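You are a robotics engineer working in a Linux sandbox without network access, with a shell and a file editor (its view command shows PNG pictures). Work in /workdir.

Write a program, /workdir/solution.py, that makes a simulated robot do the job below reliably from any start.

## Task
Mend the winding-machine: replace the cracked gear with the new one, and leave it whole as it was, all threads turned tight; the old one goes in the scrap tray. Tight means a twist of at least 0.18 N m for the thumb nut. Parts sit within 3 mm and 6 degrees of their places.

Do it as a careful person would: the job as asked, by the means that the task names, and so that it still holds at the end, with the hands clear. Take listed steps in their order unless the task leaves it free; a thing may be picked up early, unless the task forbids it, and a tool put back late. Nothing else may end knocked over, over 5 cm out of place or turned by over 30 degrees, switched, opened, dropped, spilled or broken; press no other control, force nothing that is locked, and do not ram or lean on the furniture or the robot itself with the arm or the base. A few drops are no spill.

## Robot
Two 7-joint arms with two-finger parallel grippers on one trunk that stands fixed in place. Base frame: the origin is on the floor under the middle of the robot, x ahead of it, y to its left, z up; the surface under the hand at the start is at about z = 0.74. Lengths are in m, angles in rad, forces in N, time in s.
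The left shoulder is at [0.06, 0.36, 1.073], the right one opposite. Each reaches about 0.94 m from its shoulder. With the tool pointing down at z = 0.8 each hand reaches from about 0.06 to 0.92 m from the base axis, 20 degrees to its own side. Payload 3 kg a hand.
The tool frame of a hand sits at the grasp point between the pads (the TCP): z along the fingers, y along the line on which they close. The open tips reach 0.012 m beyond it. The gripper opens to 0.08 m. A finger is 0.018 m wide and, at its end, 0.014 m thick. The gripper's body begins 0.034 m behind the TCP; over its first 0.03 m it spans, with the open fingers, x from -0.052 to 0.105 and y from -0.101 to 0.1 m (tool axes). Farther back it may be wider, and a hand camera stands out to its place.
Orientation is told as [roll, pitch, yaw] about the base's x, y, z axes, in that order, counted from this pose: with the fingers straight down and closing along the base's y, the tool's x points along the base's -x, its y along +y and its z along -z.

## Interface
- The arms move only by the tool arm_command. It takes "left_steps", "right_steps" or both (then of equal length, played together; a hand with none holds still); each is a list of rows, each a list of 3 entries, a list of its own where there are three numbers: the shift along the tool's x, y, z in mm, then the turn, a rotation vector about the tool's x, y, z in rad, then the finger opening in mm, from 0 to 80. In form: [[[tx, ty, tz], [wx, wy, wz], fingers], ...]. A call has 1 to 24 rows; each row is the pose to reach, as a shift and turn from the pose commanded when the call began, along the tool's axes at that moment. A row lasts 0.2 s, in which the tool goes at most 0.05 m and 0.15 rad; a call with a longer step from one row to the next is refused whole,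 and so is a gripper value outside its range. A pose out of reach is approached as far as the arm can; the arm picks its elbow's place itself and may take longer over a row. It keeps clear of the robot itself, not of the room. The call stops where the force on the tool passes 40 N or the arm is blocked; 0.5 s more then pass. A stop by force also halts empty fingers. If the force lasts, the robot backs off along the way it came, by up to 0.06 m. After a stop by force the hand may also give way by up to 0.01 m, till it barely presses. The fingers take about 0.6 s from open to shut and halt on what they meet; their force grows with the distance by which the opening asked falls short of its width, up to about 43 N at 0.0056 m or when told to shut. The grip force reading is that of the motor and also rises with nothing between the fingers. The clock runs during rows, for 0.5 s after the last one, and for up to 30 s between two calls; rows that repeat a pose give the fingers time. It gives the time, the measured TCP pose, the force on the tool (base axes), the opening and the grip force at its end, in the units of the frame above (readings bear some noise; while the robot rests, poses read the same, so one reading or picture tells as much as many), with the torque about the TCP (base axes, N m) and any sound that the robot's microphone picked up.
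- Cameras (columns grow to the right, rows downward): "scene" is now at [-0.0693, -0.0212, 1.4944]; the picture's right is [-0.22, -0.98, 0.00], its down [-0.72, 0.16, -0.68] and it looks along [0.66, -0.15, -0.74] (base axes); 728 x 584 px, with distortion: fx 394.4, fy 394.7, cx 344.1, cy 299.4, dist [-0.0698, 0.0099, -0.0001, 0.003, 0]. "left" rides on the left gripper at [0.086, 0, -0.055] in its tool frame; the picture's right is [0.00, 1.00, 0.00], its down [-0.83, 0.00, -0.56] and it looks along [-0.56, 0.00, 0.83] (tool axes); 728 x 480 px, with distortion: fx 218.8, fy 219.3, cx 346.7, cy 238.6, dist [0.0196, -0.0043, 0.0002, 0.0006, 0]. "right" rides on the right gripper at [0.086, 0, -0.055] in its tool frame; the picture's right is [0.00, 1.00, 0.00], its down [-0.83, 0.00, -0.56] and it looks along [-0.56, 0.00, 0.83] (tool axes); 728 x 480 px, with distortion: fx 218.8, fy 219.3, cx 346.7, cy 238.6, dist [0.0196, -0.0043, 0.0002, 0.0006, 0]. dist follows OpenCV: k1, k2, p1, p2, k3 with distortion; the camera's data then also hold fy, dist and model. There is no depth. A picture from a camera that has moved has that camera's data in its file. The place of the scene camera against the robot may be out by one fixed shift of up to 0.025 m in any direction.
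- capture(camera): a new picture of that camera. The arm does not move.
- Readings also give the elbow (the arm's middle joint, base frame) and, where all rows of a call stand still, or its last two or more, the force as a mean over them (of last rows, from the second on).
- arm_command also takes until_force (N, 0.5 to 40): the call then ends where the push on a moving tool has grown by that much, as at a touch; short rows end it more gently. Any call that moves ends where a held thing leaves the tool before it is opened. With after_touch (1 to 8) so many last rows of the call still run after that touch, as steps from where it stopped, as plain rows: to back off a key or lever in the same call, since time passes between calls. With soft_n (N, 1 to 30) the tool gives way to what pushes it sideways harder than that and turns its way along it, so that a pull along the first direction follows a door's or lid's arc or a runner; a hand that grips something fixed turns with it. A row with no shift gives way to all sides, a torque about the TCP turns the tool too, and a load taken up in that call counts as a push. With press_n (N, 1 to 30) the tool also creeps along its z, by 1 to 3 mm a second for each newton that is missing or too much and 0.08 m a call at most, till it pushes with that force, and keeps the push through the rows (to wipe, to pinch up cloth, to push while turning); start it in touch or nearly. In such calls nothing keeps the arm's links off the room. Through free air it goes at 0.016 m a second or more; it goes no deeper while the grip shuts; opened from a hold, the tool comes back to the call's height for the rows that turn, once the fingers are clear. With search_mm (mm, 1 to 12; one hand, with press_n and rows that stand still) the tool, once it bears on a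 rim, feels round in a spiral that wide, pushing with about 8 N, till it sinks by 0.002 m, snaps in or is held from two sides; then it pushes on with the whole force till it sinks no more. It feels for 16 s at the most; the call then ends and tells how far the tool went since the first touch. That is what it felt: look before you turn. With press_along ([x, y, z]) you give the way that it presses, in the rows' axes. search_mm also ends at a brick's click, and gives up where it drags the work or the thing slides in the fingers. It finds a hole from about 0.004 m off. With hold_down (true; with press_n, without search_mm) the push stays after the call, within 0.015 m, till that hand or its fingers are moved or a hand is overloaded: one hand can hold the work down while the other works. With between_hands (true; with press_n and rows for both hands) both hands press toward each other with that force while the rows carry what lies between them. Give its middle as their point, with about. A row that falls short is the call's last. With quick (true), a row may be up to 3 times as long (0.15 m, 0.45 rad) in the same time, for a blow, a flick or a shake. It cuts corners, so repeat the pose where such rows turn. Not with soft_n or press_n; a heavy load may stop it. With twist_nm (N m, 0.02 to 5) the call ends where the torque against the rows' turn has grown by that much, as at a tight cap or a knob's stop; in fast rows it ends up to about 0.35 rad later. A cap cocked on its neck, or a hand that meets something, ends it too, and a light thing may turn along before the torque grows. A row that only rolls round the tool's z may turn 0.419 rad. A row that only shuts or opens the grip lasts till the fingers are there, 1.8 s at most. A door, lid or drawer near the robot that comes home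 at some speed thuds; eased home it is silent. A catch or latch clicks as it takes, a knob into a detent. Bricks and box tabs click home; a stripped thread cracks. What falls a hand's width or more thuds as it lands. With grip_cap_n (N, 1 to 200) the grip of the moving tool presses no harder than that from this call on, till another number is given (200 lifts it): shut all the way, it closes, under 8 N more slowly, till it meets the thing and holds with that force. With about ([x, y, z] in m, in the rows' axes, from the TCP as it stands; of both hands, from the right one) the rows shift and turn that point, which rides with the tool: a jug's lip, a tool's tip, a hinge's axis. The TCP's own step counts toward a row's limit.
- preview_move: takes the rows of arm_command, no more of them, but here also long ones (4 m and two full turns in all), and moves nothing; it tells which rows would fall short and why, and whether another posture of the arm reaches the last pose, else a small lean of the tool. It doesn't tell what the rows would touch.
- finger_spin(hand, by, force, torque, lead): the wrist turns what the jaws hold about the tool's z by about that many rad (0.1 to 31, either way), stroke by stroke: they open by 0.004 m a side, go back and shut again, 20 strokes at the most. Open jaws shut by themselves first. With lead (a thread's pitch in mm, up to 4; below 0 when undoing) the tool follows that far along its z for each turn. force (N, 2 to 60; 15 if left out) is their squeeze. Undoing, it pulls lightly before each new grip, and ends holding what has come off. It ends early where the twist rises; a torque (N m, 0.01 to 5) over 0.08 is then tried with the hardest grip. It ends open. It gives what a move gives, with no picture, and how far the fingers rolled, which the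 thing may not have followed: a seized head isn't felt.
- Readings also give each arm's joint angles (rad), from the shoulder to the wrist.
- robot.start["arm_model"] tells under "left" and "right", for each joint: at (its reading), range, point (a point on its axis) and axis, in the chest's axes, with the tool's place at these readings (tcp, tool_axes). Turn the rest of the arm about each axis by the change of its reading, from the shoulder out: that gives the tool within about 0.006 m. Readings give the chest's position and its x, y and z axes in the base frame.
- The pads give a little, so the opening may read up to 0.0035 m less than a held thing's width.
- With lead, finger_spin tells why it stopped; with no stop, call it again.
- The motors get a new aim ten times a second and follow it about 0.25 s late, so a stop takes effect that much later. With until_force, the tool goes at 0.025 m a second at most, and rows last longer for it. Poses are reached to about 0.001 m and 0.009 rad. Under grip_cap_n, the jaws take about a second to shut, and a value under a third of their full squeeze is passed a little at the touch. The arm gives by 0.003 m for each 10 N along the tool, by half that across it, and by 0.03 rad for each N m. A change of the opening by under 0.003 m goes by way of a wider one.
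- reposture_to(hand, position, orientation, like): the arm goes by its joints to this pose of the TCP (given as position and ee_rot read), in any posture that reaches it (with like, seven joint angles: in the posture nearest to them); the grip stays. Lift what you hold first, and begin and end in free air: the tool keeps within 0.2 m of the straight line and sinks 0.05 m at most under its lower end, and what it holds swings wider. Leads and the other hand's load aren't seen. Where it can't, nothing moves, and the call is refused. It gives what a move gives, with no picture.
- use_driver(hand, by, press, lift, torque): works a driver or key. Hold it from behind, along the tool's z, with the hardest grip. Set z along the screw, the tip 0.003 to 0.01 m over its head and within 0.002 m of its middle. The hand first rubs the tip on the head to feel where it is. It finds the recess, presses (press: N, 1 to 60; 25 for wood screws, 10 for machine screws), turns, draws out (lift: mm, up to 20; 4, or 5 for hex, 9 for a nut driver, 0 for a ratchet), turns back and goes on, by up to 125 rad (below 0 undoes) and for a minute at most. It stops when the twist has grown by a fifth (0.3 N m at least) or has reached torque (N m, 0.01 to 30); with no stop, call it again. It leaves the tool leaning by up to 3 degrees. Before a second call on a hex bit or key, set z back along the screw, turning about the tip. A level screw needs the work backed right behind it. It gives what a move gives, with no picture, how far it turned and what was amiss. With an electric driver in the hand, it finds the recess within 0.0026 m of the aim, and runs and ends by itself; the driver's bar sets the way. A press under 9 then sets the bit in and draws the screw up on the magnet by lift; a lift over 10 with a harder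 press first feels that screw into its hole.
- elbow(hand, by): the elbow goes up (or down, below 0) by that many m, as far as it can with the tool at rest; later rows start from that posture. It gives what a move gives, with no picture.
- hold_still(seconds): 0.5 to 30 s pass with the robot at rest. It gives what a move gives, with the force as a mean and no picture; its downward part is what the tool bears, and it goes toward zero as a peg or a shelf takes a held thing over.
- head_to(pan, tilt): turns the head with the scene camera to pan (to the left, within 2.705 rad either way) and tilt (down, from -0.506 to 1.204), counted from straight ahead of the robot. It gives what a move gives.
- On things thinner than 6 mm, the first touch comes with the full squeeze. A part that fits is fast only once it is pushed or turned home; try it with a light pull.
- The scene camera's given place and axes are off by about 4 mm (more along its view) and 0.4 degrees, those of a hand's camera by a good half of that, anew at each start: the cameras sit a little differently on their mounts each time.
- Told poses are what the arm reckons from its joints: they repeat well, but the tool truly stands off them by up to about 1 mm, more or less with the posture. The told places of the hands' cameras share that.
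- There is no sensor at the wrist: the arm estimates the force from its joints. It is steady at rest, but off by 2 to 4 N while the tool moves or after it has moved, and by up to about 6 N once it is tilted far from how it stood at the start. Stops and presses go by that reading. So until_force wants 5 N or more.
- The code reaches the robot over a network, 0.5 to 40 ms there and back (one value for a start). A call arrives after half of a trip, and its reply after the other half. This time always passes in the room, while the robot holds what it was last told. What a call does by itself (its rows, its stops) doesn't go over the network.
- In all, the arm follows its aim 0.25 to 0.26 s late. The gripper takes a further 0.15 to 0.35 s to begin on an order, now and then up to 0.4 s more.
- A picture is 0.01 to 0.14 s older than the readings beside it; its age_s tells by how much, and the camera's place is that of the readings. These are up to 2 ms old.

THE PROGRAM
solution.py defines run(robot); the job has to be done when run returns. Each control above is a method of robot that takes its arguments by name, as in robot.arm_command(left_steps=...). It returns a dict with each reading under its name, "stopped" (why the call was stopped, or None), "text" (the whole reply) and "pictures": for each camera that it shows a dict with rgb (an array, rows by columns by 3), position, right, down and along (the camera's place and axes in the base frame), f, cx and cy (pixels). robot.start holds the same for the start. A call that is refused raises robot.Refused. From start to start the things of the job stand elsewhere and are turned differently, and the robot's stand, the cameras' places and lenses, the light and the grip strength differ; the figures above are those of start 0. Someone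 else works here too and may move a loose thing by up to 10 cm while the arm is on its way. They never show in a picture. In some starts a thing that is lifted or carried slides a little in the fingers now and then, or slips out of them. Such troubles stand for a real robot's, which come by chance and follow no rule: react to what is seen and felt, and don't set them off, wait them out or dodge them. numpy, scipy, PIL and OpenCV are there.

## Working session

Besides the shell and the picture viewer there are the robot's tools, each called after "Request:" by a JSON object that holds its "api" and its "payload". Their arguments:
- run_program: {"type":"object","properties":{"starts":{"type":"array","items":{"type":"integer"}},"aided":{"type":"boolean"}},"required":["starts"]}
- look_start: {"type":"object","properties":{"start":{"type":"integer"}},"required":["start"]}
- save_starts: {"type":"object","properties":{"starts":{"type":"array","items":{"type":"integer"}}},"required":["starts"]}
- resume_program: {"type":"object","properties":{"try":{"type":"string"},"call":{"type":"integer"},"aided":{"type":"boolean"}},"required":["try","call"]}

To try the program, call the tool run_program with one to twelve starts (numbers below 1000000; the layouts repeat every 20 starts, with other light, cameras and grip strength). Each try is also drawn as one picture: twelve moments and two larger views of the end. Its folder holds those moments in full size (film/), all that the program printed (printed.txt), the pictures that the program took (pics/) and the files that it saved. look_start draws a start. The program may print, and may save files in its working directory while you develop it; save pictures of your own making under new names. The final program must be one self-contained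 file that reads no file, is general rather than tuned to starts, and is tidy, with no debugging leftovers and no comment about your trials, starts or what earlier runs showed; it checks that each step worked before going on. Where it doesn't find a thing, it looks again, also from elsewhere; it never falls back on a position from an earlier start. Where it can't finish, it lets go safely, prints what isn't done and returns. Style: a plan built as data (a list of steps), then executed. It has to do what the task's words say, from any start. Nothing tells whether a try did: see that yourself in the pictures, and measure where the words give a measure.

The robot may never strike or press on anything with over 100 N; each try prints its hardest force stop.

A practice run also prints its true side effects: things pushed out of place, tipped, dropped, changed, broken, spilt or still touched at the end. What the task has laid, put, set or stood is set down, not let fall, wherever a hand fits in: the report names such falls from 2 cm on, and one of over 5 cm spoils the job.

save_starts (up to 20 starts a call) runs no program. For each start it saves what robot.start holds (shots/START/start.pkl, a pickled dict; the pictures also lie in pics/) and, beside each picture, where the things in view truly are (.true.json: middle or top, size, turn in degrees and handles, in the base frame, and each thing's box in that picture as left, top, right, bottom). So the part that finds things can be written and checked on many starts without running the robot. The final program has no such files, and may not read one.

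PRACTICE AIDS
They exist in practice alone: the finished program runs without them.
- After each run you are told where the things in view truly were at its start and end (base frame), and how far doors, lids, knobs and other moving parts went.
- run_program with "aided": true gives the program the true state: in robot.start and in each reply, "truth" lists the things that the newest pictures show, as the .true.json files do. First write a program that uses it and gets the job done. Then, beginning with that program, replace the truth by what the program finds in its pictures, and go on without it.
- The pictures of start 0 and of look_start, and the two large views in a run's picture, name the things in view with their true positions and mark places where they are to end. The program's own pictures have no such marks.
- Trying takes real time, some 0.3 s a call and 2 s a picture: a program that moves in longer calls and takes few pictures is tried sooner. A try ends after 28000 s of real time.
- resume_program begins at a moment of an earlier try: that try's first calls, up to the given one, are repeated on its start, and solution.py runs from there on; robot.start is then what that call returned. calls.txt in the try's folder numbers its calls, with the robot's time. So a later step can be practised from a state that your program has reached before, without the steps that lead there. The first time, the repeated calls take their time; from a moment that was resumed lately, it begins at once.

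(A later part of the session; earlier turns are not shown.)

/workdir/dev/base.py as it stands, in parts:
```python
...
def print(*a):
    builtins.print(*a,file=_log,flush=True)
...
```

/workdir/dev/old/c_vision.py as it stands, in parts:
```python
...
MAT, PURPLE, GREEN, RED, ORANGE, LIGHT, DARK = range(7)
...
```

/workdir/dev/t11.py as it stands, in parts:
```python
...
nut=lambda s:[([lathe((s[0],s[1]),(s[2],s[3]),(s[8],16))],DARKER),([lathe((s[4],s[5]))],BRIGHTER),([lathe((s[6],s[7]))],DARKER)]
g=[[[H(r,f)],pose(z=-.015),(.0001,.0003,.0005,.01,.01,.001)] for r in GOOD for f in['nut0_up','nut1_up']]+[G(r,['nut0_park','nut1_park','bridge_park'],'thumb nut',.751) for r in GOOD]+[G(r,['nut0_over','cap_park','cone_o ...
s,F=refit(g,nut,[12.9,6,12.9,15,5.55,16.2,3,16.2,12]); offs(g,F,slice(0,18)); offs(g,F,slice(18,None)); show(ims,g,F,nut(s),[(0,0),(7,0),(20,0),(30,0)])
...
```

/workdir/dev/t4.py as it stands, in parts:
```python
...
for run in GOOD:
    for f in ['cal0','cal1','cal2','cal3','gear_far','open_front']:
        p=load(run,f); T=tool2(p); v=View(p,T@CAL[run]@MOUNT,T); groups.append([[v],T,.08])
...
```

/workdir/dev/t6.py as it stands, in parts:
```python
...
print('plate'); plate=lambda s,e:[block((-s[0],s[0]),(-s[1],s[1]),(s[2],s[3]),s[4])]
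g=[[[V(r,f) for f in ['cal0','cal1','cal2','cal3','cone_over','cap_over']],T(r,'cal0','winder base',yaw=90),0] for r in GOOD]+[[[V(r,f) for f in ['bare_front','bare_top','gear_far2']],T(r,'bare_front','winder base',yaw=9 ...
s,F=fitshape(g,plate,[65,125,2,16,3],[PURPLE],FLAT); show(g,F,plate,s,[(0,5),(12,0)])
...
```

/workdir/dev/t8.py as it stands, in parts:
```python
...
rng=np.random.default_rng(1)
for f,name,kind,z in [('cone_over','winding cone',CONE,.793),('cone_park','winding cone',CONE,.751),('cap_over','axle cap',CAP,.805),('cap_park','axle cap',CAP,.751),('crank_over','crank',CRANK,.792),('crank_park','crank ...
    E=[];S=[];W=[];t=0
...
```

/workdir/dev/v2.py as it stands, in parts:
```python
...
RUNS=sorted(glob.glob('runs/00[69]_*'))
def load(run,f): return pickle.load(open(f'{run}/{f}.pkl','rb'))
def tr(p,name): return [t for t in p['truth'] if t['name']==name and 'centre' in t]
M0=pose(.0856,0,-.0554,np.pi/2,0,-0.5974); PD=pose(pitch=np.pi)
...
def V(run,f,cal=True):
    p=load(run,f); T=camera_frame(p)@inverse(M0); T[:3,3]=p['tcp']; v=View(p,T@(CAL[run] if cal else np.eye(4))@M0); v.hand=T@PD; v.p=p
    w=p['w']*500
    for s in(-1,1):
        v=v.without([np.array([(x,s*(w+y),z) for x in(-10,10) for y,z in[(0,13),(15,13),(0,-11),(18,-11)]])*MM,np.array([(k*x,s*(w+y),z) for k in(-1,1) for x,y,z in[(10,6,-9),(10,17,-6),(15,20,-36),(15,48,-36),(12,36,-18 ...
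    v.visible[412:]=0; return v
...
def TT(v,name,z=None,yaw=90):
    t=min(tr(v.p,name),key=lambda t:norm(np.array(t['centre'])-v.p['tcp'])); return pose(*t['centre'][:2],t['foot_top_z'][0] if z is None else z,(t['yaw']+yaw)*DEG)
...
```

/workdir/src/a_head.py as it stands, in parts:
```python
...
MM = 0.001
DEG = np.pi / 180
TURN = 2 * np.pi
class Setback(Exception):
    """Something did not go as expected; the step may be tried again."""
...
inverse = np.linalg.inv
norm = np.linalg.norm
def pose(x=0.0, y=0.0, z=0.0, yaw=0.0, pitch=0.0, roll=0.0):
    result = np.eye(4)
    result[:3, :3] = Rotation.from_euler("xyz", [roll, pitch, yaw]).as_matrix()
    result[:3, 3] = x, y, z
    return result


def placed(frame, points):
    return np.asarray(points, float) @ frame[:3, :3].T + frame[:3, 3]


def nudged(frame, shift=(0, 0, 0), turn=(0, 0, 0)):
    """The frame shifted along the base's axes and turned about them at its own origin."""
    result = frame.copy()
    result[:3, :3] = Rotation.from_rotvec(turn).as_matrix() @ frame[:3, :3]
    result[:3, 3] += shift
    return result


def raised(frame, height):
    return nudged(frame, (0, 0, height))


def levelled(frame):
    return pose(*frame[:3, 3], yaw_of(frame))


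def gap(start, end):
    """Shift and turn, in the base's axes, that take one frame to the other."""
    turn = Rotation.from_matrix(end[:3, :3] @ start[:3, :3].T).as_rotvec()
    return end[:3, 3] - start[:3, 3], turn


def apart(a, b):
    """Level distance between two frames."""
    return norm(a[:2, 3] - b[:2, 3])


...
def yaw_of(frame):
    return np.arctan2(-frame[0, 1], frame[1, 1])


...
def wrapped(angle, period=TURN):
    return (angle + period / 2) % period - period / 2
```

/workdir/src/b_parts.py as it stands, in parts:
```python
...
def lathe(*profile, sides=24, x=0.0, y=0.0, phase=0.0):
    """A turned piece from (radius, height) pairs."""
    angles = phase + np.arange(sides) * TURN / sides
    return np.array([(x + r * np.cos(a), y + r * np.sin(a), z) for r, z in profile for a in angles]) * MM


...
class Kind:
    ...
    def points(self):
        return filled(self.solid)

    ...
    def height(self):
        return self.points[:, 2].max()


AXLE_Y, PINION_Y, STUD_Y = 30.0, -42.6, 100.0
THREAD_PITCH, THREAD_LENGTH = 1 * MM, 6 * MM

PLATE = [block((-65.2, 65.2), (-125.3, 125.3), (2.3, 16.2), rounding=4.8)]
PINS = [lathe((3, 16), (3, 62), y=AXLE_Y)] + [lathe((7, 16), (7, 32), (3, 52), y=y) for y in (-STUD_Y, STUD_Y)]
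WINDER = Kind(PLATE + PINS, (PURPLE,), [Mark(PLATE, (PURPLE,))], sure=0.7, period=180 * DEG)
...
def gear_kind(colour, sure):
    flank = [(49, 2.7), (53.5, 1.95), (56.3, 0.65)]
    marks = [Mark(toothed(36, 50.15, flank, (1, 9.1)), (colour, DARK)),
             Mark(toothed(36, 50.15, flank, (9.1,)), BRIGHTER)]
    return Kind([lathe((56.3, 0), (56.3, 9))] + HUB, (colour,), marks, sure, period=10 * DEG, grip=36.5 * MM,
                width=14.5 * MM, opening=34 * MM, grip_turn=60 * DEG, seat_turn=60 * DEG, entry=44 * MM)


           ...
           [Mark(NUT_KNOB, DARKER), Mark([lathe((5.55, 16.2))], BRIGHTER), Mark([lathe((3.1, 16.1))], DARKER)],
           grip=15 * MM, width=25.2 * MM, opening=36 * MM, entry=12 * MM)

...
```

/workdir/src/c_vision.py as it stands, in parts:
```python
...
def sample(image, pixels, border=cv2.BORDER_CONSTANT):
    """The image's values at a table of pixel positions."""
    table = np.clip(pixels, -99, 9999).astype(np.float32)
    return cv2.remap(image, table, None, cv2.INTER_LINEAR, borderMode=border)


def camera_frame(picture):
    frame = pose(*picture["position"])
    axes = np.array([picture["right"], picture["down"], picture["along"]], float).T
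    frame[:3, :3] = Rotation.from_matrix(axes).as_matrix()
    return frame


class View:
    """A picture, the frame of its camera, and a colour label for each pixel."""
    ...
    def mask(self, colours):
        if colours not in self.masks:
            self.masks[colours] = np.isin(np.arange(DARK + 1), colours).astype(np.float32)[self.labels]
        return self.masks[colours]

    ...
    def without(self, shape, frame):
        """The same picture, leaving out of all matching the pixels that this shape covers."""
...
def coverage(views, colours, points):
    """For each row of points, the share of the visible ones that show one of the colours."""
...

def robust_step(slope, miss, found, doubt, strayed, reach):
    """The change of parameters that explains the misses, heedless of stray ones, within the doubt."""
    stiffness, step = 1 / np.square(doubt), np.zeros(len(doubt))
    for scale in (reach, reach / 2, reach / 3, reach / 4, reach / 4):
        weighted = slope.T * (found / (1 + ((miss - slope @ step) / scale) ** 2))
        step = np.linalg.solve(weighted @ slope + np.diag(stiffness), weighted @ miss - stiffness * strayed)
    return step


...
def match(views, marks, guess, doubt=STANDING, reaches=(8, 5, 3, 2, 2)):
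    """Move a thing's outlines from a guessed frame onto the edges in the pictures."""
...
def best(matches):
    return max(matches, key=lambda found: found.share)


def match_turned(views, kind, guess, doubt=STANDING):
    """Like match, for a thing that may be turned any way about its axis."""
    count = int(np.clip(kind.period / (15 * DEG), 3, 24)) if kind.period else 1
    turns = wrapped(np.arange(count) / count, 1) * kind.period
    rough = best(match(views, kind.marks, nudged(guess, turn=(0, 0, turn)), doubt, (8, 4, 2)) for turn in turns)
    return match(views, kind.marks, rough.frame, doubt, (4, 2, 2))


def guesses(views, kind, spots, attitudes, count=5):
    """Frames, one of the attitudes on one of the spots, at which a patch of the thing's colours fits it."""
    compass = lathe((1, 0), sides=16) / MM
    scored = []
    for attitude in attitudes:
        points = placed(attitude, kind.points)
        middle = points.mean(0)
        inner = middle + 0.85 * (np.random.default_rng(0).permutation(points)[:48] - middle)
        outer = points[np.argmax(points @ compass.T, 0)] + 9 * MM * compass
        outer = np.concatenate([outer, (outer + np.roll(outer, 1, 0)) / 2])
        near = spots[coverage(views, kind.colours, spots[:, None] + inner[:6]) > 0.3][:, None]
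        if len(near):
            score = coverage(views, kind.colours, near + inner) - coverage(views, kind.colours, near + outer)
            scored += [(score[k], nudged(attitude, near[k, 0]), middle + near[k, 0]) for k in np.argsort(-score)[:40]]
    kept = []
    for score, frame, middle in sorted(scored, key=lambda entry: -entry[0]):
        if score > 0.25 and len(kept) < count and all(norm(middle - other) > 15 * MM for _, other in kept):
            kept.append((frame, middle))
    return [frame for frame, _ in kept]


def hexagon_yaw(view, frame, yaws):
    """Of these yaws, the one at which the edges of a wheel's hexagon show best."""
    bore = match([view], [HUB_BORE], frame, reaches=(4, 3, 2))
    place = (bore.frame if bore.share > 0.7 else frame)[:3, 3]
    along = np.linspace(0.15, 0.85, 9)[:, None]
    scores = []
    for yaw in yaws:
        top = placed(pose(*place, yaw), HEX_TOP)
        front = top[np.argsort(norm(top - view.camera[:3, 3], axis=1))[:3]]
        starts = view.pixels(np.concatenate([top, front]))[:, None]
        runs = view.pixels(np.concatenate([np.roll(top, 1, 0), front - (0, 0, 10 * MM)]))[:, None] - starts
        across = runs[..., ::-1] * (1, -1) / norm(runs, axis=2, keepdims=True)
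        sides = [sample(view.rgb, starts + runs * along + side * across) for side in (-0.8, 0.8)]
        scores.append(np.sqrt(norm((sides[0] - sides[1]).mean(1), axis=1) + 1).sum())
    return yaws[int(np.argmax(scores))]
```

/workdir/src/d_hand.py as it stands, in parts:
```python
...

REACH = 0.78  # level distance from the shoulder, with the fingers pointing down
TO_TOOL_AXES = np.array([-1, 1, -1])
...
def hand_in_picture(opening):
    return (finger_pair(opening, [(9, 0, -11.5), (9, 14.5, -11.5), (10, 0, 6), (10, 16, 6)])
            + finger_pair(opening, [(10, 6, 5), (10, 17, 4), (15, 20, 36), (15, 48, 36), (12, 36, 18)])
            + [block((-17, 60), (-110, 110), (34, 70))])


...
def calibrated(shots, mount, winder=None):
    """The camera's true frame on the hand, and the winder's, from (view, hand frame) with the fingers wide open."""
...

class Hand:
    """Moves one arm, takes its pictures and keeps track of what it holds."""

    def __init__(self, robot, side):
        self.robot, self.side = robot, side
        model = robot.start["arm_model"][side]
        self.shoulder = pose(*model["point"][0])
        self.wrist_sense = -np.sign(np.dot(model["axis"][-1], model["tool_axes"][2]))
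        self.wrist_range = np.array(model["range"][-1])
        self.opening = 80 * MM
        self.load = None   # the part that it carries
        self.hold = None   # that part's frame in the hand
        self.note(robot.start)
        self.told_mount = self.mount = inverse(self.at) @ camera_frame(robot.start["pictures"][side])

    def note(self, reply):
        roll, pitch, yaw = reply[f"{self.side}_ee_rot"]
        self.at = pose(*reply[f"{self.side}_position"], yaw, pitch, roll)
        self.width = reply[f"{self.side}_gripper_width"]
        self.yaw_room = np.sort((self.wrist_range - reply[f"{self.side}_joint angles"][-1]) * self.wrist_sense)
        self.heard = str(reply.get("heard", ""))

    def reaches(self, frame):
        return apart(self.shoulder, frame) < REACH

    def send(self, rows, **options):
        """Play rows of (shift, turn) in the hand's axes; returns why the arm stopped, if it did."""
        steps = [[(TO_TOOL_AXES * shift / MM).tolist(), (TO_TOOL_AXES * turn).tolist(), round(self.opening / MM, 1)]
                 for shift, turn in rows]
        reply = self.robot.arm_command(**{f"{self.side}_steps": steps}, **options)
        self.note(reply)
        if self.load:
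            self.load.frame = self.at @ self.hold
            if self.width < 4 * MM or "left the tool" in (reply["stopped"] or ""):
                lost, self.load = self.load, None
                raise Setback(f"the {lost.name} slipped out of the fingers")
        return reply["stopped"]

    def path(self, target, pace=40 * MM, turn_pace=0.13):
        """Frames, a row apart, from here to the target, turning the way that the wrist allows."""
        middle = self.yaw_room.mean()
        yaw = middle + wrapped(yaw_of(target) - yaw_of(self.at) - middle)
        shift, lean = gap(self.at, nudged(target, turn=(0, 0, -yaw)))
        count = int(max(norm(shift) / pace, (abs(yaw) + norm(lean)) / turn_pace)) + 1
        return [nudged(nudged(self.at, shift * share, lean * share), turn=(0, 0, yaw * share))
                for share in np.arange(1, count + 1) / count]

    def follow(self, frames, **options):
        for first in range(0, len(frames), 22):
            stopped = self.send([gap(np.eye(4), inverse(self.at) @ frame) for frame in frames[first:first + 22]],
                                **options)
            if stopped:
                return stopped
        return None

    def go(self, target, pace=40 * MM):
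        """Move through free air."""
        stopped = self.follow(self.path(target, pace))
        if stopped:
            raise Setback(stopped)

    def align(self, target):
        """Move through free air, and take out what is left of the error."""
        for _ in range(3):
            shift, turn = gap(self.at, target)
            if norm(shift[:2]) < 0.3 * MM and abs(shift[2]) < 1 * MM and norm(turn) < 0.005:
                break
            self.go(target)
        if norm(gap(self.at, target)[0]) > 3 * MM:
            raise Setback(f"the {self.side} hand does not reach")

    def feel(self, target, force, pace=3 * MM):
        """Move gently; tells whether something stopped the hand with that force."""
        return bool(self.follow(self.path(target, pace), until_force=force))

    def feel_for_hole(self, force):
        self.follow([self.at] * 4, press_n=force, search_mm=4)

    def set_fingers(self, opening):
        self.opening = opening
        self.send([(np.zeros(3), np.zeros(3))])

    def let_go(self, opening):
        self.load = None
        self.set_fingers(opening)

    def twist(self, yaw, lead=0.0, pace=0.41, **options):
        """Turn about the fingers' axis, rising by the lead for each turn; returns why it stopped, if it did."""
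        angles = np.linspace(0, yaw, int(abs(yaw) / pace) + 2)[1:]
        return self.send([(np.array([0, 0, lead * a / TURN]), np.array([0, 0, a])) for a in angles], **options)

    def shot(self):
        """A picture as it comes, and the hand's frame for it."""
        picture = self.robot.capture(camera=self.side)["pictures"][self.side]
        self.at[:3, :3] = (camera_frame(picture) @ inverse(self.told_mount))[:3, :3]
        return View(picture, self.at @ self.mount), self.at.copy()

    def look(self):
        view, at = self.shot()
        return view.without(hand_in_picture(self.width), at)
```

```bash
cd /workdir; python - <<'E'
import re
s=open('src/d_hand.py').read()
old=s[s.index('class Hand:'):]
new='''class Hand:
    """Moves one arm, takes its pictures and keeps track of what it holds."""

    def __init__(self, robot, side):
        self.robot, self.side = robot, side
        model = robot.start["arm_model"][side]
        self.shoulder = pose(*model["point"][0])
        self.rest = pose(0.40, 0.42 if side == "left" else -0.42, TABLE_HEIGHT + 0.31)
        self.wrist_sense = -np.sign(np.dot(model["axis"][-1], model["tool_axes"][2]))
        self.wrist_range = np.array(model["range"][-1])
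        self.opening = 80 * MM  # of the fingers whenever they hold nothing
        self.load = None        # the part that they hold
        self.hold = None        # that part's frame in the hand
        self.note(robot.start)
        self.told_mount = self.mount = inverse(self.at) @ camera_frame(robot.start["pictures"][side])

    def note(self, reply):
        roll, pitch, yaw = reply[f"{self.side}_ee_rot"]
        self.at = pose(*reply[f"{self.side}_position"], yaw, pitch, roll)
        self.width = reply[f"{self.side}_gripper_width"]
        self.yaw_room = np.sort((self.wrist_range - reply[f"{self.side}_joint angles"][-1]) * self.wrist_sense)
        self.heard = str(reply.get("heard", ""))

    def reaches(self, frame):
        return apart(self.shoulder, frame) < REACH

    def within_reach(self, frame):
        back = gap(frame, self.shoulder)[0] * (1, 1, 0)
        return nudged(frame, back * max(0, 1 - REACH / norm(back)))

    def send(self, rows, **options):
        """Play rows of (shift, turn) in the hand's axes; returns why the arm stopped, if it did."""
        fingers = 0 if self.load else round(self.opening / MM, 1)
        steps = [[(TO_TOOL_AXES * shift / MM).tolist(), (TO_TOOL_AXES * turn).tolist(), fingers]
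                 for shift, turn in rows]
        reply = self.robot.arm_command(**{f"{self.side}_steps": steps}, **options)
        self.note(reply)
        stopped = reply["stopped"] or ""
        if self.load and (self.width < 4 * MM or "left the tool" in stopped):
            lost, self.load = self.load, None
            raise Setback(f"the {lost.name} is not in the fingers")
        return stopped

    def path(self, target, pace=40 * MM):
        """Frames, a row apart, from here to the target, turning the way that the wrist allows."""
        middle = self.yaw_room.mean()
        yaw = middle + wrapped(yaw_of(target) - yaw_of(self.at) - middle)
        shift, lean = gap(self.at, nudged(target, turn=(0, 0, -yaw)))
        count = int(max(norm(shift) / pace, (abs(yaw) + norm(lean)) / 0.135)) + 1
        return [nudged(nudged(self.at, shift * share, lean * share), turn=(0, 0, yaw * share))
                for share in np.arange(1, count + 1) / count]

    def follow(self, frames, **options):
        for first in range(0, len(frames), 24):
            stopped = self.send([gap(np.eye(4), inverse(self.at) @ frame) for frame in frames[first:first + 24]],
                                **options)
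            if stopped:
                return stopped
        return ""

    def go(self, target):
        """Move through free air."""
        stopped = self.follow(self.path(target, 25 * MM if self.load else 40 * MM))
        if stopped:
            raise Setback(stopped)

    def align(self, target):
        """Move through free air, and take out what is left of the error."""
        for _ in range(3):
            shift, turn = gap(self.at, target)
            if norm(shift[:2]) < 0.3 * MM and abs(shift[2]) < 1 * MM and norm(turn) < 0.005:
                break
            self.go(target)
        if norm(gap(self.at, target)[0]) > 3 * MM:
            raise Setback(f"the {self.side} hand does not reach")

    def feel(self, target, force, pace=3 * MM):
        """Move gently; tells whether something stopped the hand with that force."""
        return bool(self.follow(self.path(target, pace), until_force=force))

    def feel_for_hole(self, force):
        self.follow([self.at] * 4, press_n=force, search_mm=4)

    def twist(self, yaw, lead=0.0, pace=0.41, **options):
        """Turn about the fingers' axis, rising by the lead for each turn; tells whether the torque stopped it."""
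        angles = np.linspace(0, yaw, int(abs(yaw) / pace) + 2)[1:]
        stopped = self.send([(np.array([0, 0, lead * a / TURN]), np.array([0, 0, a])) for a in angles], **options)
        if stopped and "torque grew" not in stopped:
            raise Setback(stopped)
        return bool(stopped)

    def grip(self, part):
        self.load, self.hold = part, inverse(self.at) @ part.frame
        self.hold[1, 3] = 0
        self.follow([self.at])
        if abs(self.width - part.kind.width) > 2.5 * MM:
            self.let_go()
            raise Setback(f"the fingers did not close on the {part.name} as they should")

    def let_go(self):
        if self.load:
            self.load.frame, self.load = self.at @ self.hold, None
        self.follow([self.at])

    def shot(self):
        """A picture as it comes, and the hand's frame for it."""
        picture = self.robot.capture(camera=self.side)["pictures"][self.side]
        self.at[:3, :3] = (camera_frame(picture) @ inverse(self.told_mount))[:3, :3]
        return View(picture, self.at @ self.mount), self.at.copy()

    def look(self):
        view, at = self.shot()
        return view.without(hand_in_picture(self.width), at)


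'''
s=s.replace(old,new).replace("REACH = 0.78","TABLE_HEIGHT = 0.74\nREACH = 0.78")
open('src/d_hand.py','w').write(s)
s=open('src/b_parts.py').read()
s=s.replace('''        return self.points[:, 2].max()
''','''        return self.points[:, 2].max()

    def resting(self, x=0.0, y=0.0, z=0.0, yaw=0.0):
        """Its frame as it stands on a level surface."""
        sunk = placed(pose(pitch=self.lean), self.points)[:, 2].min()
        return pose(x, y, z - min(sunk, 0), yaw, self.lean)
''').replace("opening=34 * MM","opening=36 * MM")
open('src/b_parts.py','w').write(s)
s=open('src/a_head.py').read()
s=s.replace('''def levelled(frame):''','''def turned(frame, yaw):
    return nudged(frame, turn=(0, 0, yaw))


def all_round(frame, step):
    """The frame turned about its own z by each multiple of the step."""
    return [frame @ pose(yaw=k * step) for k in range(round(TURN / step))]


def levelled(frame):''')
open('src/a_head.py','w').write(s)
s=open('src/d_hand.py').read()
s=s.replace("nudged(target, turn=(0, 0, -yaw))","turned(target, -yaw)").replace("nudged(nudged(self.at, shift * share, lean * share), turn=(0, 0, yaw * share))","turned(nudged(self.at, shift * share, lean * share), yaw * share)")
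open('src/d_hand.py','w').write(s)
s=open('src/c_vision.py').read()
s=s.replace("nudged(guess, turn=(0, 0, turn))","turned(guess, turn)")
open('src/c_vision.py','w').write(s)
E
cat > dev/t12.py <<'E'
exec(open('dev/v2.py').read())
import json
def grid(x,y,z,step):
    return np.stack(np.meshgrid(np.arange(*x,step),np.arange(*y,step),[z]),-1).reshape(-1,3)
for k in range(20):
    s=pickle.load(open(f'shots/{k}/start.pkl','rb')); p=s['pictures']['scene']
    t=json.load(open(glob.glob(f'shots/{k}/pics/*scene*true.json')[0])); t=t['things'] if isinstance(t,dict) else t
    B=[x for x in t if x['name']=='winder base'][0]['centre']
    t0=time.time(); v=View(p,camera_frame(p))
    g=guesses([v],WINDER,grid((.25,.95),(-.6,.6),.74,.01),[pose(yaw=a*15*DEG) for a in range(12)])
    ms=[match([v],WINDER.marks,f,(.02,.02,.0001,.001,.001,.3)) for f in g]
    print(k,len(g),[(np.round((m.frame[:2,3]-B[:2])*1000),round(yaw_of(m.frame)/DEG),round(m.share,2)) for m in ms][:4],'%.1fs'%(time.time()-t0))
E
python dev/t12.py
```

```text
0 5 [(array([ 17., -17.]), 156, 0.14), (array([ 7., -7.]), 162, 0.21), (array([39., -7.]), -180, 0.68), (array([ 55., -75.]), 90, 0.09)] 0.2s
1 5 [(array([-25.,  -5.]), 163, 0.17), (array([ 1., -5.]), 178, 0.46), (array([ 15., -65.]), 90, 0.12), (array([-56.,  61.]), 91, 0.24)] 0.1s
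2 5 [(array([-4., 27.]), 161, 0.17), (array([-2., 15.]), 154, 0.14), (array([ 35., -40.]), 90, 0.11), (array([ 45., -40.]), 90, 0.12)] 0.1s
3 5 [(array([ 28., -13.]), 180, 0.63), (array([ -6., -20.]), 161, 0.19), (array([ 28., -13.]), 180, 0.64), (array([ 77., -79.]), 90, 0.25)] 0.1s
4 5 [(array([ -6., -18.]), 161, 0.16), (array([  4., -20.]), 156, 0.11), (array([ 45., -82.]), 90, 0.1), (array([ 35., -81.]), 90, 0.1)] 0.1s
5 5 [(array([ 3., 14.]), 180, 0.59), (array([-33.,   5.]), 161, 0.17), (array([ 3., 14.]), 180, 0.59), (array([ 15., -52.]), 90, 0.1)] 0.1s
6 5 [(array([35., -9.]), 180, 0.43), (array([35., -9.]), 180, 0.47), (array([ -0., -10.]), 162, 0.17), (array([ 70., -43.]), 107, 0.07)] 0.1s
7 5 [(array([21., -3.]), -180, 0.59), (array([21., -3.]), -180, 0.59), (array([-13.,  -9.]), 162, 0.16), (array([17., -8.]), 177, 0.42)] 0.1s
8 5 [(array([ 24., -21.]), -180, 0.49), (array([ 22., -27.]), 179, 0.46), (array([ 34., -95.]), 82, 0.09), (array([-34.,  -6.]), 144, 0.11)] 0.1s
9 5 [(array([ 32., -12.]), -180, 0.48), (array([  4., -13.]), 161, 0.19), (array([32., -6.]), -180, 0.46), (array([ 81., -41.]), 107, 0.13)] 0.1s
10 5 [(array([-7., 13.]), 162, 0.21), (array([-8., 11.]), 162, 0.23), (array([ 35., -49.]), 90, 0.13), (array([ 37., -44.]), 95, 0.08)] 0.1s
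11 5 [(array([25., -3.]), 176, 0.33), (array([31.,  3.]), -180, 0.63), (array([ 45., -63.]), 90, 0.1), (array([-5., -5.]), 160, 0.17)] 0.1s
12 5 [(array([-9.,  8.]), 162, 0.2), (array([26., 11.]), -180, 0.53), (array([-11.,   3.]), 161, 0.23), (array([9., 0.]), 150, 0.15)] 0.1s
13 5 [(array([ 14., -17.]), 180, 0.56), (array([ 14., -14.]), 180, 0.57), (array([-21., -13.]), 155, 0.12), (array([ 65., -49.]), 105, 0.14)] 0.1s
14 5 [(array([ 11., -28.]), 162, 0.21), (array([ 37., -19.]), 174, 0.29), (array([ 11., -25.]), 162, 0.18), (array([102., -71.]), 99, 0.2)] 0.1s
15 5 [(array([26.,  0.]), -180, 0.68), (array([ 13., -10.]), 173, 0.3), (array([ -8., -10.]), 161, 0.2), (array([87., 60.]), 90, 0.38)] 0.1s
16 5 [(array([ 4., 10.]), 161, 0.16), (array([16., -3.]), 147, 0.13), (array([38., 10.]), 180, 0.54), (array([ 55., -57.]), 90, 0.1)] 0.1s
17 5 [(array([ -7., -21.]), 163, 0.18), (array([ -6., -20.]), 163, 0.18), (array([-24., -14.]), 152, 0.13), (array([ 35., -79.]), 93, 0.08)] 0.1s
18 5 [(array([44., -0.]), 179, 0.45), (array([44., -0.]), 179, 0.45), (array([  9., -12.]), 160, 0.16), (array([101., -57.]), 98, 0.25)] 0.1s
19 5 [(array([ 39., -12.]), 177, 0.36), (array([17., -3.]), 163, 0.17), (array([  8., -13.]), 159, 0.17), (array([ 55., -71.]), 91, 0.1)] 0.1s
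```

```bash
cd /workdir; python - <<'E'
s=open('src/c_vision.py').read()
s=s.replace('''def robust_step(''','''def grid(frame, size, step):
    """A table of spots over a rectangle around the frame."""
    x, y = (np.arange(-side / 2, side / 2, step) for side in size)
    return placed(frame, np.stack(np.meshgrid(x, y, [0]), -1)[:, :, 0])


def largest_patch(views, colours, height):
    """Frame (y along its length) and size of the rectangle around the largest patch of these colours on a level."""
    spots = grid(pose(0.58, 0, height), (0.8, 1.7), 5 * MM)
    pixels = [view.pixels(spots) for view in views]
    seen = sum(sample(view.visible, at) for view, at in zip(views, pixels))
    hits = sum(sample(view.visible * view.mask(colours), at) for view, at in zip(views, pixels))
    shown = cv2.morphologyEx((hits > 0.4 * seen + 0.1).astype(np.uint8), cv2.MORPH_OPEN, np.ones((3, 3)))
    patches = cv2.connectedComponents(cv2.dilate(shown, np.ones((15, 15))))[1][shown > 0]
    if len(patches) < 100:
        raise Setback("the work is not in view")
    inside = spots[shown > 0][patches == np.bincount(patches).argmax()]
    middle, size, angle = cv2.minAreaRect(inside[:, :2].astype(np.float32))
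    return pose(*middle, height, wrapped(angle + 90 * (size[0] > size[1]), 180) * DEG), sorted(size)


def robust_step(''',1)
open('src/c_vision.py','w').write(s)
E
cat > dev/t12.py <<'E'
exec(open('dev/v2.py').read())
import json
for k in range(20):
    s=pickle.load(open(f'shots/{k}/start.pkl','rb')); p=s['pictures']['scene']
    t=json.load(open(glob.glob(f'shots/{k}/pics/*scene*true.json')[0])); t=t['things'] if isinstance(t,dict) else t
    B=[x for x in t if x['name']=='winder base'][0]['centre']
    t0=time.time(); v=View(p,camera_frame(p))
    f,sz=largest_patch([v],(PURPLE,),.756); m,ms=largest_patch([v],(MAT,),.751)
    print(k,np.round((f[:2,3]-B[:2])*1000),round(yaw_of(f)/DEG),np.round(sz,3),np.round((m[:2,3]-B[:2])*1000),np.round(ms,3),'%.1fs'%(time.time()-t0))
MH=inverse(PD)@M0
for run in RUNS:
    shots=[]
    for i in range(4):
        p=load(run,f'cal{i}'); T=camera_frame(p)@inverse(MH); T[:3,3]=p['tcp']; shots.append((View(p,T@MH),T))
    P=load(run,'cal0'); B=np.array(tr(P,'winder base')[0]['centre']); B[2]=.751
    views=[v.without(hand_in_picture(.08),T) for v,T in shots]
    f,sz=largest_patch(views,(PURPLE,),.756)
    t0=time.time()
    mount,W=calibrated(shots,MH,raised(f,-.016))
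    views=[v.without(hand_in_picture(.08),T) for v,T in shots]
    m,ms=largest_patch(views,(MAT,),W[2,3])
    print(run[5:],np.round((f[:2,3]-B[:2])*1000),round(yaw_of(f)/DEG),np.round(sz,3),(W[:3,3]-B)*1000,round(yaw_of(W)/DEG,2),'mat',np.round((m[:2,3]-B[:2])*1000),np.round(ms,3),'%.1f'%(time.time()-t0))
    t0=time.time()
    vs=[v.without(CAP.solid,W@pose(0,.03,.054)) for v in views]
    c=match_turned(vs,CRANK,W@pose(0,.03,.042,pitch=-4*DEG),(.001,.001,.0002,.001,.001,.2)); t1=time.time()
    vs=[v.without(BRIDGE.solid,W@pose(0,0,.032,90*DEG)).without(CRANK.solid,c.frame).without(CONE.solid,W@pose(0,-.0426,.042)) for v in vs]
    g=match_turned(vs,CRACKED_GEAR,W@pose(0,.03,.018,3*DEG)); t2=time.time()
    print('    crank',round(yaw_of(c.frame)/DEG,1),round(c.share,2),'gear',round(yaw_of(g.frame)/DEG,1),round(g.share,2),'%.1f %.1f'%(t1-t0,t2-t1))
    spots=grid(m,ms,.005).reshape(-1,3)
    for kind,name in((NEW_GEAR,'gear'),(TRAY,'scrap tray')):
        t0=time.time()
        gs=guesses(views,kind,spots,[kind.resting(yaw=a) for a in np.arange(0,kind.period,15*DEG)])
        M=[match_turned(views,kind,x) if kind is NEW_GEAR else match(views,kind.marks,x,reaches=(12,8,5,3,2,2)) for x in gs]
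        tt=[t for i in range(4) for t in tr(load(run,f'cal{i}'),name)][0]
        print('   ',name,[(np.round((x[:2,3]-tt['centre'][:2])*1000).tolist(),np.round((y.frame[:2,3]-tt['centre'][:2])*1000).tolist(),round(y.share,2)) for x,y in zip(gs,M)],'%.1f'%(time.time()-t0))
E
python dev/t12.py
```

```text
0 [ 28. -10.] 0 [0.14 0.25] [-20. -10.] [0.33 0.87] 0.1s
1 [-2. -2.] 0 [0.14 0.24] [-50.  -3.] [0.33 0.86] 0.0s
2 [15. 23.] 0 [0.13 0.24] [-30.  30.] [0.33 0.86] 0.0s
3 [ 15. -15.] 0 [0.13 0.25] [-30. -12.] [0.33 0.86] 0.0s
4 [ 17. -15.] 0 [0.14 0.25] [-28. -13.] [0.34 0.88] 0.0s
5 [-10.  13.] 0 [0.13 0.24] [-53.  15.] [0.33 0.86] 0.0s
6 [22. -8.] -2 [0.13 0.25] [-26.  -5.] [0.33 0.87] 0.0s
7 [ 6. -4.] 1 [0.13 0.25] [-40.  -5.] [0.33 0.86] 0.0s
8 [ 10. -22.] 0 [0.13 0.24] [-38. -20.] [0.33 0.86] 0.0s
9 [30. -8.] 0 [0.13 0.24] [-15. -10.] [0.33 0.86] 0.0s
10 [15. 15.] 0 [0.13 0.25] [-30.  18.] [0.33 0.86] 0.0s
11 [20. -0.] 0 [0.13 0.25] [-25.   5.] [0.33 0.86] 0.0s
12 [11.  8.] 1 [0.13 0.25] [-35.   8.] [0.33 0.86] 0.0s
13 [ 10. -15.] 0 [0.13 0.25] [-37. -15.] [0.33 0.86] 0.0s
14 [  2. -20.] 0 [0.07 0.25] [-15. -18.] [0.33 0.86] 0.0s
15 [15. -5.] 0 [0.13 0.25] [-33.  -2.] [0.34 0.88] 0.0s
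16 [25.  7.] 0 [0.13 0.24] [-20.  10.] [0.33 0.86] 0.0s
17 [ 12. -15.] 0 [0.14 0.25] [-32. -15.] [0.34 0.87] 0.0s
18 [33. -5.] 0 [0.14 0.25] [-12.  -5.] [0.34 0.87] 0.0s
19 [35. -7.] 0 [0.13 0.24] [-10.  -5.] [0.33 0.86] 0.0s
006_start1 [0. 0.] 0 [0.13 0.25] [ 0.07 -0.31 -0.23] -0.17 mat [-37.   0.] [0.33 0.85] 0.1
    crank -29.5 0.79 gear -0.2 0.72 0.5 0.5
    gear [([-1.0, -9.0], [-3.0, -4.0], 0.4), ([14.0, -9.0], [13.0, -4.0], 0.17), ([9.0, 6.0], [8.0, 4.0], 0.21), ([4.0, -24.0], [1.0, -23.0], 0.1)] 2.5
    scrap tray [([-5.0, -15.0], [0.0, -6.0], 0.46), ([-100.0, -580.0], [-110.0, -585.0], 0.27), ([-10.0, 0.0], [-4.0, 5.0], 0.24), ([-15.0, -30.0], [-1.0, -32.0], 0.37), ([-90.0, -595.0], [-93.0, -607.0], 0.2)] 1.6
006_start13 [ 0. -0.] 0 [0.13 0.26] [ 1.43  0.21 -0.05] -0.21 mat [-37.   0.] [0.33 0.85] 0.1
    crank -29.7 0.8 gear -0.2 0.72 0.5 0.5
    gear [([-2.0, -9.0], [-1.0, -4.0], 0.36), ([13.0, -9.0], [13.0, -6.0], 0.16), ([8.0, -24.0], [6.0, -22.0], 0.1), ([3.0, 6.0], [1.0, 1.0], 0.85), ([-7.0, -24.0], [-6.0, -21.0], 0.1)] 2.7
    scrap tray [([0.0, -15.0], [2.0, -6.0], 0.49), ([-5.0, 0.0], [-1.0, 5.0], 0.3), ([0.0, -30.0], [2.0, -31.0], 0.42), ([-15.0, -20.0], [-7.0, -14.0], 0.25), ([15.0, -25.0], [17.0, -20.0], 0.2)] 1.2
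006_start3 [-0.  0.] 0 [0.13 0.25] [-0.56  0.38 -1.01] -0.03 mat [-40.   2.] [0.32 0.85] 0.1
    crank -30.5 0.72 gear 10.0 0.72 0.4 0.5
    gear [([1.0, -9.0], [-1.0, -3.0], 0.37), ([11.0, 6.0], [8.0, 5.0], 0.25), ([-4.0, 6.0], [-0.0, 2.0], 0.75), ([16.0, -9.0], [16.0, -6.0], 0.1)] 3.6
    scrap tray [([-5.0, -15.0], [-1.0, -5.0], 0.47), ([-10.0, 0.0], [-7.0, 3.0], 0.23), ([-15.0, -30.0], [-2.0, -30.0], 0.4), ([10.0, -25.0], [8.0, -20.0], 0.16), ([-20.0, 15.0], [-12.0, 12.0], 0.19)] 1.3
009_start10 [0. 0.] 0 [0.13 0.25] [ 0.36 -0.09 -0.06] 0.01 mat [-40.   0.] [0.32 0.85] 0.1
    crank -30.2 0.79 gear 10.0 0.7 0.5 0.5
    gear [([-2.0, -7.0], [-2.0, -4.0], 0.39), ([13.0, -7.0], [9.0, -2.0], 0.24), ([3.0, -22.0], [1.0, -18.0], 0.1), ([-2.0, 8.0], [1.0, 1.0], 0.82), ([18.0, 8.0], [17.0, 8.0], 0.14)] 3.2
    scrap tray [([-5.0, -15.0], [-0.0, -6.0], 0.46), ([-15.0, -30.0], [-4.0, -32.0], 0.34), ([-10.0, 0.0], [-5.0, 4.0], 0.24), ([-55.0, -600.0], [-56.0, -612.0], 0.3), ([-40.0, -610.0], [-42.0, -613.0], 0.13)] 1.5
009_start16 [-0.  0.] 0 [0.13 0.26] [ 0.63 -0.52  0.6 ] -0.12 mat [-38.   0.] [0.33 0.85] 0.1
    crank -29.7 0.74 gear 9.9 0.74 0.5 0.5
    gear [([-1.0, -11.0], [3.0, -4.0], 0.39), ([-1.0, 4.0], [0.0, 0.0], 0.81), ([14.0, 9.0], [8.0, 6.0], 0.26), ([14.0, -6.0], [14.0, -4.0], 0.17)] 3.3
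    scrap tray [([-0.0, -15.0], [1.0, -7.0], 0.53), ([-15.0, -20.0], [-9.0, -14.0], 0.26), ([-90.0, -635.0], [-93.0, -636.0], 0.24), ([-15.0, -5.0], [-6.0, 3.0], 0.26), ([-0.0, -30.0], [1.0, -32.0], 0.46)] 1.4
009_start19 [-3. -0.] 0 [0.14 0.26] [-0.67 -0.22 -0.38] -0.08 mat [-43.   0.] [0.33 0.85] 0.1
    crank -29.7 0.81 gear 0.0 0.7 0.5 0.5
    gear [([-1.0, -8.0], [-0.0, -5.0], 0.37), ([-1.0, -23.0], [-1.0, -18.0], 0.11), ([14.0, -13.0], [10.0, -9.0], 0.16), ([-1.0, 7.0], [-1.0, 0.0], 0.8), ([14.0, 2.0], [9.0, -0.0], 0.21)] 3.0
    scrap tray [([-5.0, -15.0], [-1.0, -6.0], 0.49), ([-15.0, -30.0], [-4.0, -32.0], 0.35), ([-10.0, 0.0], [-5.0, 5.0], 0.26), ([-85.0, -570.0], [-91.0, -562.0], 0.32), ([-20.0, -15.0], [-11.0, -1.0], 0.34)] 1.3
009_start2 [-0. -0.] 0 [0.13 0.26] [ 0.04 -0.54 -0.2 ] -0.22 mat [-38.   0.] [0.33 0.85] 0.1
    crank -30.5 0.77 gear -0.1 0.72 0.4 0.4
    gear [([-2.0, -9.0], [-2.0, -4.0], 0.39), ([13.0, -9.0], [11.0, -5.0], 0.15), ([8.0, 6.0], [3.0, 4.0], 0.42), ([-7.0, 6.0], [-4.0, 5.0], 0.37)] 2.9
    scrap tray [([-5.0, -15.0], [1.0, -7.0], 0.48), ([-70.0, -620.0], [-76.0, -627.0], 0.2), ([-15.0, -30.0], [-2.0, -32.0], 0.36), ([-10.0, 0.0], [-3.0, 5.0], 0.26), ([10.0, -10.0], [3.0, -0.0], 0.28)] 1.3
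009_start4 [ 0. -0.] 0 [0.13 0.25] [-0.56 -0.77 -0.55] -0.26 mat [-40.   0.] [0.32 0.85] 0.1
    crank -31.0 0.75 gear -0.2 0.72 0.5 0.5
    gear [([-1.0, -8.0], [-1.0, -5.0], 0.36), ([-1.0, -23.0], [-1.0, -23.0], 0.1), ([14.0, -13.0], [14.0, -10.0], 0.11), ([-16.0, -13.0], [-14.0, -13.0], 0.12), ([9.0, 7.0], [7.0, 4.0], 0.21)] 2.7
    scrap tray [([-10.0, -5.0], [-5.0, 4.0], 0.25), ([-5.0, -20.0], [1.0, -7.0], 0.44), ([-20.0, -30.0], [-20.0, -33.0], 0.29), ([5.0, 0.0], [3.0, 4.0], 0.28), ([15.0, -20.0], [16.0, -11.0], 0.2)] 1.2
009_start5 [0. 0.] 0 [0.13 0.25] [-0.67 -0.17 -0.38] -0.05 mat [-42.   0.] [0.33 0.85] 0.1
    crank -29.7 0.78 gear 0.0 0.74 0.4 0.4
    gear [([1.0, -11.0], [-1.0, -5.0], 0.38), ([-14.0, -11.0], [-12.0, -7.0], 0.18), ([-4.0, 4.0], [-1.0, 0.0], 0.88), ([1.0, -26.0], [2.0, -23.0], 0.11)] 2.5
    scrap tray [([-5.0, -15.0], [-1.0, -6.0], 0.44), ([-15.0, -30.0], [-3.0, -32.0], 0.33), ([-10.0, 0.0], [-5.0, 4.0], 0.26), ([-20.0, -15.0], [-18.0, -9.0], 0.23), ([10.0, -25.0], [10.0, -18.0], 0.21)] 1.4
009_start7 [ 0. -0.] 0 [0.13 0.26] [0.32 0.93 0.64] -0.24 mat [-37.   3.] [0.33 0.85] 0.1
    crank -30.6 0.68 gear 9.9 0.64 0.5 0.5
    gear [([-1.0, -7.0], [-0.0, 3.0], 0.6), ([-16.0, 3.0], [-13.0, 4.0], 0.2), ([-16.0, -12.0], [-15.0, -8.0], 0.13), ([-96.0, 653.0], [-94.0, 650.0], 0.11), ([-111.0, 663.0], [-109.0, 657.0], 0.09)] 5.4
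    scrap tray [([0.0, -10.0], [1.0, -3.0], 0.47), ([90.0, -660.0], [103.0, -660.0], 0.19), ([-15.0, -20.0], [-0.0, -5.0], 0.31), ([0.0, -25.0], [1.0, -29.0], 0.43), ([85.0, -675.0], [84.0, -685.0], 0.16)] 1.4
009_start8 [-0.  0.] 0 [0.13 0.25] [ 0.09 -0.02  0.3 ] 0.01 mat [-40.   0.] [0.32 0.85] 0.1
    crank -30.3 0.72 gear 0.1 0.73 0.5 0.5
    gear [([2.0, -8.0], [1.0, -5.0], 0.38), ([-13.0, -13.0], [-13.0, -11.0], 0.13), ([2.0, -23.0], [2.0, -18.0], 0.12), ([2.0, 7.0], [0.0, 1.0], 0.88)] 2.8
    scrap tray [([-5.0, -15.0], [-0.0, 1.0], 0.64), ([-10.0, 0.0], [-5.0, 2.0], 0.25), ([-20.0, -20.0], [-21.0, -7.0], 0.29), ([-5.0, -30.0], [-0.0, -32.0], 0.41), ([10.0, -25.0], [8.0, -23.0], 0.21)] 1.4
```

```bash
cd /workdir; python - <<'E'
s=open('src/c_vision.py').read()
old=s[s.index('def guesses('):s.index('def hexagon_yaw')]
new='''def guesses(views, kind, spots, attitudes, count=4):
    """Frames, one of the attitudes on one of the spots, at which a patch of the thing's colours fits it."""
    compass = lathe((1, -0.1), (1, 0.1), sides=20) / MM
    scored = []
    for attitude in attitudes:
        points = placed(attitude, kind.points)
        middle = points.mean(0)
        rim = points[np.argmax(points @ compass.T, 0)]
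        rim = np.concatenate([rim, (rim + np.roll(rim, 1, 0)) / 2])
        outward = np.tile(compass * (1, 1, 0), (2, 1))
        inner = middle + 0.92 * (np.random.default_rng(0).permutation(points)[:120] - middle)
        outer = np.concatenate([rim + 4 * MM * outward, rim + 9 * MM * outward])
        near = spots[coverage(views, kind.colours, spots[:, None] + inner[:8]) > 0.45][:, None]
        if len(near):
            score = coverage(views, kind.colours, near + inner) - coverage(views, kind.colours, near + outer)
            scored += [(score[k], nudged(attitude, near[k, 0]), middle + near[k, 0]) for k in np.argsort(-score)[:60]]
    kept = []
    for score, frame, middle in sorted(scored, key=lambda entry: -entry[0]):
        if score > 0.25 and len(kept) < count and all(norm(middle - other) > 15 * MM for _, other in kept):
            kept.append((frame, middle))
    return [frame for frame, _ in kept]


'''
open('src/c_vision.py','w').write(s.replace(old,new))
E
cat > dev/t13.py <<'E'
exec(open('dev/v2.py').read())
for f,name,kind in [('cal0','gear',NEW_GEAR),('gear_far2','gear',NEW_GEAR),('gear_top','gear',NEW_GEAR),('cal2','scrap tray',TRAY),('cal3','scrap tray',TRAY),('cone_park','winding cone',CONE),('cap_park','axle cap',CAP),('nut1_park','axle cap',CAP),('crank_park','crank',CRANK),('gear_far','crank',CRANK),('nut0_park','thumb nut',NUT),('bridge_park','gear bridge',BRIDGE),('gear_far','gear bridge',BRIDGE)]:
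    out=[];t0=time.time()
    for run in RUNS[3:]:
        v=V(run,f); B=np.array(tr(load(run,'cal0'),'winder base')[0]['centre']); 
        if not tr(v.p,name): continue
        G=TT(v,name,.751,180 if kind in (CRANK,BRIDGE) else 90)
        if kind is CRANK: G=G@pose(.0164,0,.001,pitch=-4*DEG)
        spots=grid(pose(B[0]-.04,B[1],.751),(.33,.86),.004).reshape(-1,3)
        gs=guesses([v],kind,spots,[kind.resting(yaw=a) for a in np.arange(0,kind.period or .01,15*DEG)])
        M=[match_turned([v],kind,x) if kind is NEW_GEAR else match([v],kind.marks,x,reaches=(12,8,5,3,2,2)) for x in gs]
        if not M: out.append('none'); continue
        b=best(M); i=M.index(b) if 0 else [k for k in range(len(M)) if M[k] is b][0]
        out.append('%d:%.0f>%.1f/%.2f'%(i,apart(gs[0],G)*1000,apart(b.frame,G)*1000,b.share))
    print(f,name,' '.join(out),'%.1f'%((time.time()-t0)/8))
E
python dev/t13.py
```

```text
cal0 gear 0:4>1.0/0.83 2:4>0.7/0.84 0:5>0.9/0.86 0:1>0.8/0.84 2:8>4.4/0.31 0:4>1.1/0.88 1:432>3.8/0.31 0:7>0.7/0.88 0.6
gear_far2 gear 0:4>0.2/0.73 0:4>0.7/0.79 0:2>0.8/0.76 0:3>0.7/0.75 0:1>0.7/0.77 0:1>1.0/0.90 2:389>1.0/0.70 0:2>0.2/0.86 0.6
gear_top gear 0:2>0.1/0.86 0:4>0.7/0.93 0:2>1.0/0.90 0:1>0.3/0.93 0:1>1.0/0.89 0:1>0.6/0.93 0:3>0.4/0.83 0:3>2.3/0.91 0.7
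cal2 scrap tray 3:27>5.4/0.66 2:23>7.1/0.50 2:20>5.0/0.60 3:23>5.9/0.52 2:23>5.3/0.50 0:23>2.4/0.54 0:14>5.1/0.57 0:20>5.7/0.44 1.2
cal3 scrap tray 0:5>0.6/0.87 3:14>16.7/0.27 0:11>5.9/0.54 0:11>1.0/0.37 0:13>5.8/0.53 0:8>0.4/0.85 1:679>1.5/0.40 0:9>0.5/0.61 1.2
cone_park winding cone 2:2>0.8/0.96 1:1>1.5/0.96 2:5>0.7/0.97 1:2>1.8/0.96 0:4>0.6/0.97 0:4>0.6/0.95 1:3>0.7/0.98 2:2>0.4/0.96 0.1
cap_park axle cap 0:2>0.6/1.00 0:2>0.5/0.96 0:1>0.9/1.00 0:1>0.6/1.00 0:3>0.8/1.00 0:1>0.2/1.00 0:1>1.7/0.98 0:3>0.6/0.95 0.0
nut1_park axle cap 0:2>0.5/1.00 0:2>0.8/1.00 0:3>0.8/1.00 0:0>1.1/1.00 0:1>0.5/0.96 0:3>1.0/0.98 0:3>1.8/0.98 0:3>0.8/0.87 0.0
crank_park crank 2:187>155.2/0.58 0:9>1.4/0.92 0:121>123.4/0.40 2:157>172.9/0.47 1:112>112.2/0.34 0:1>0.1/0.90 0:4>0.6/0.92 0:8>0.5/0.89 2.3
gear_far crank 3:167>308.7/0.56 1:68>136.3/0.59 3:164>139.9/0.61 2:65>99.4/0.48 0:167>164.4/0.38 2:167>128.0/0.43 3:64>0.6/0.90 0:168>162.6/0.45 2.1
nut0_park thumb nut 0:1>1.0/0.98 0:5>1.1/0.95 0:1>0.7/1.00 0:4>0.5/0.99 0:4>0.6/0.90 0:4>0.9/0.96 0:1>1.0/1.00 0:5>0.7/0.96 0.2
bridge_park gear bridge 0:1>0.4/0.67 2:99>0.5/0.67 2:18>0.7/0.68 1:380>1.4/0.62 0:10>1.0/0.67 0:1>1.2/0.68 0:17>20.0/0.43 3:13>152.9/0.48 1.0
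gear_far gear bridge 1:4>0.4/1.00 1:5>0.7/1.00 2:123>0.6/1.00 2:15>283.0/0.24 1:119>0.4/0.71 0:4>1.5/1.00 3:480>406.5/0.19 1:121>0.7/1.00 1.5
```

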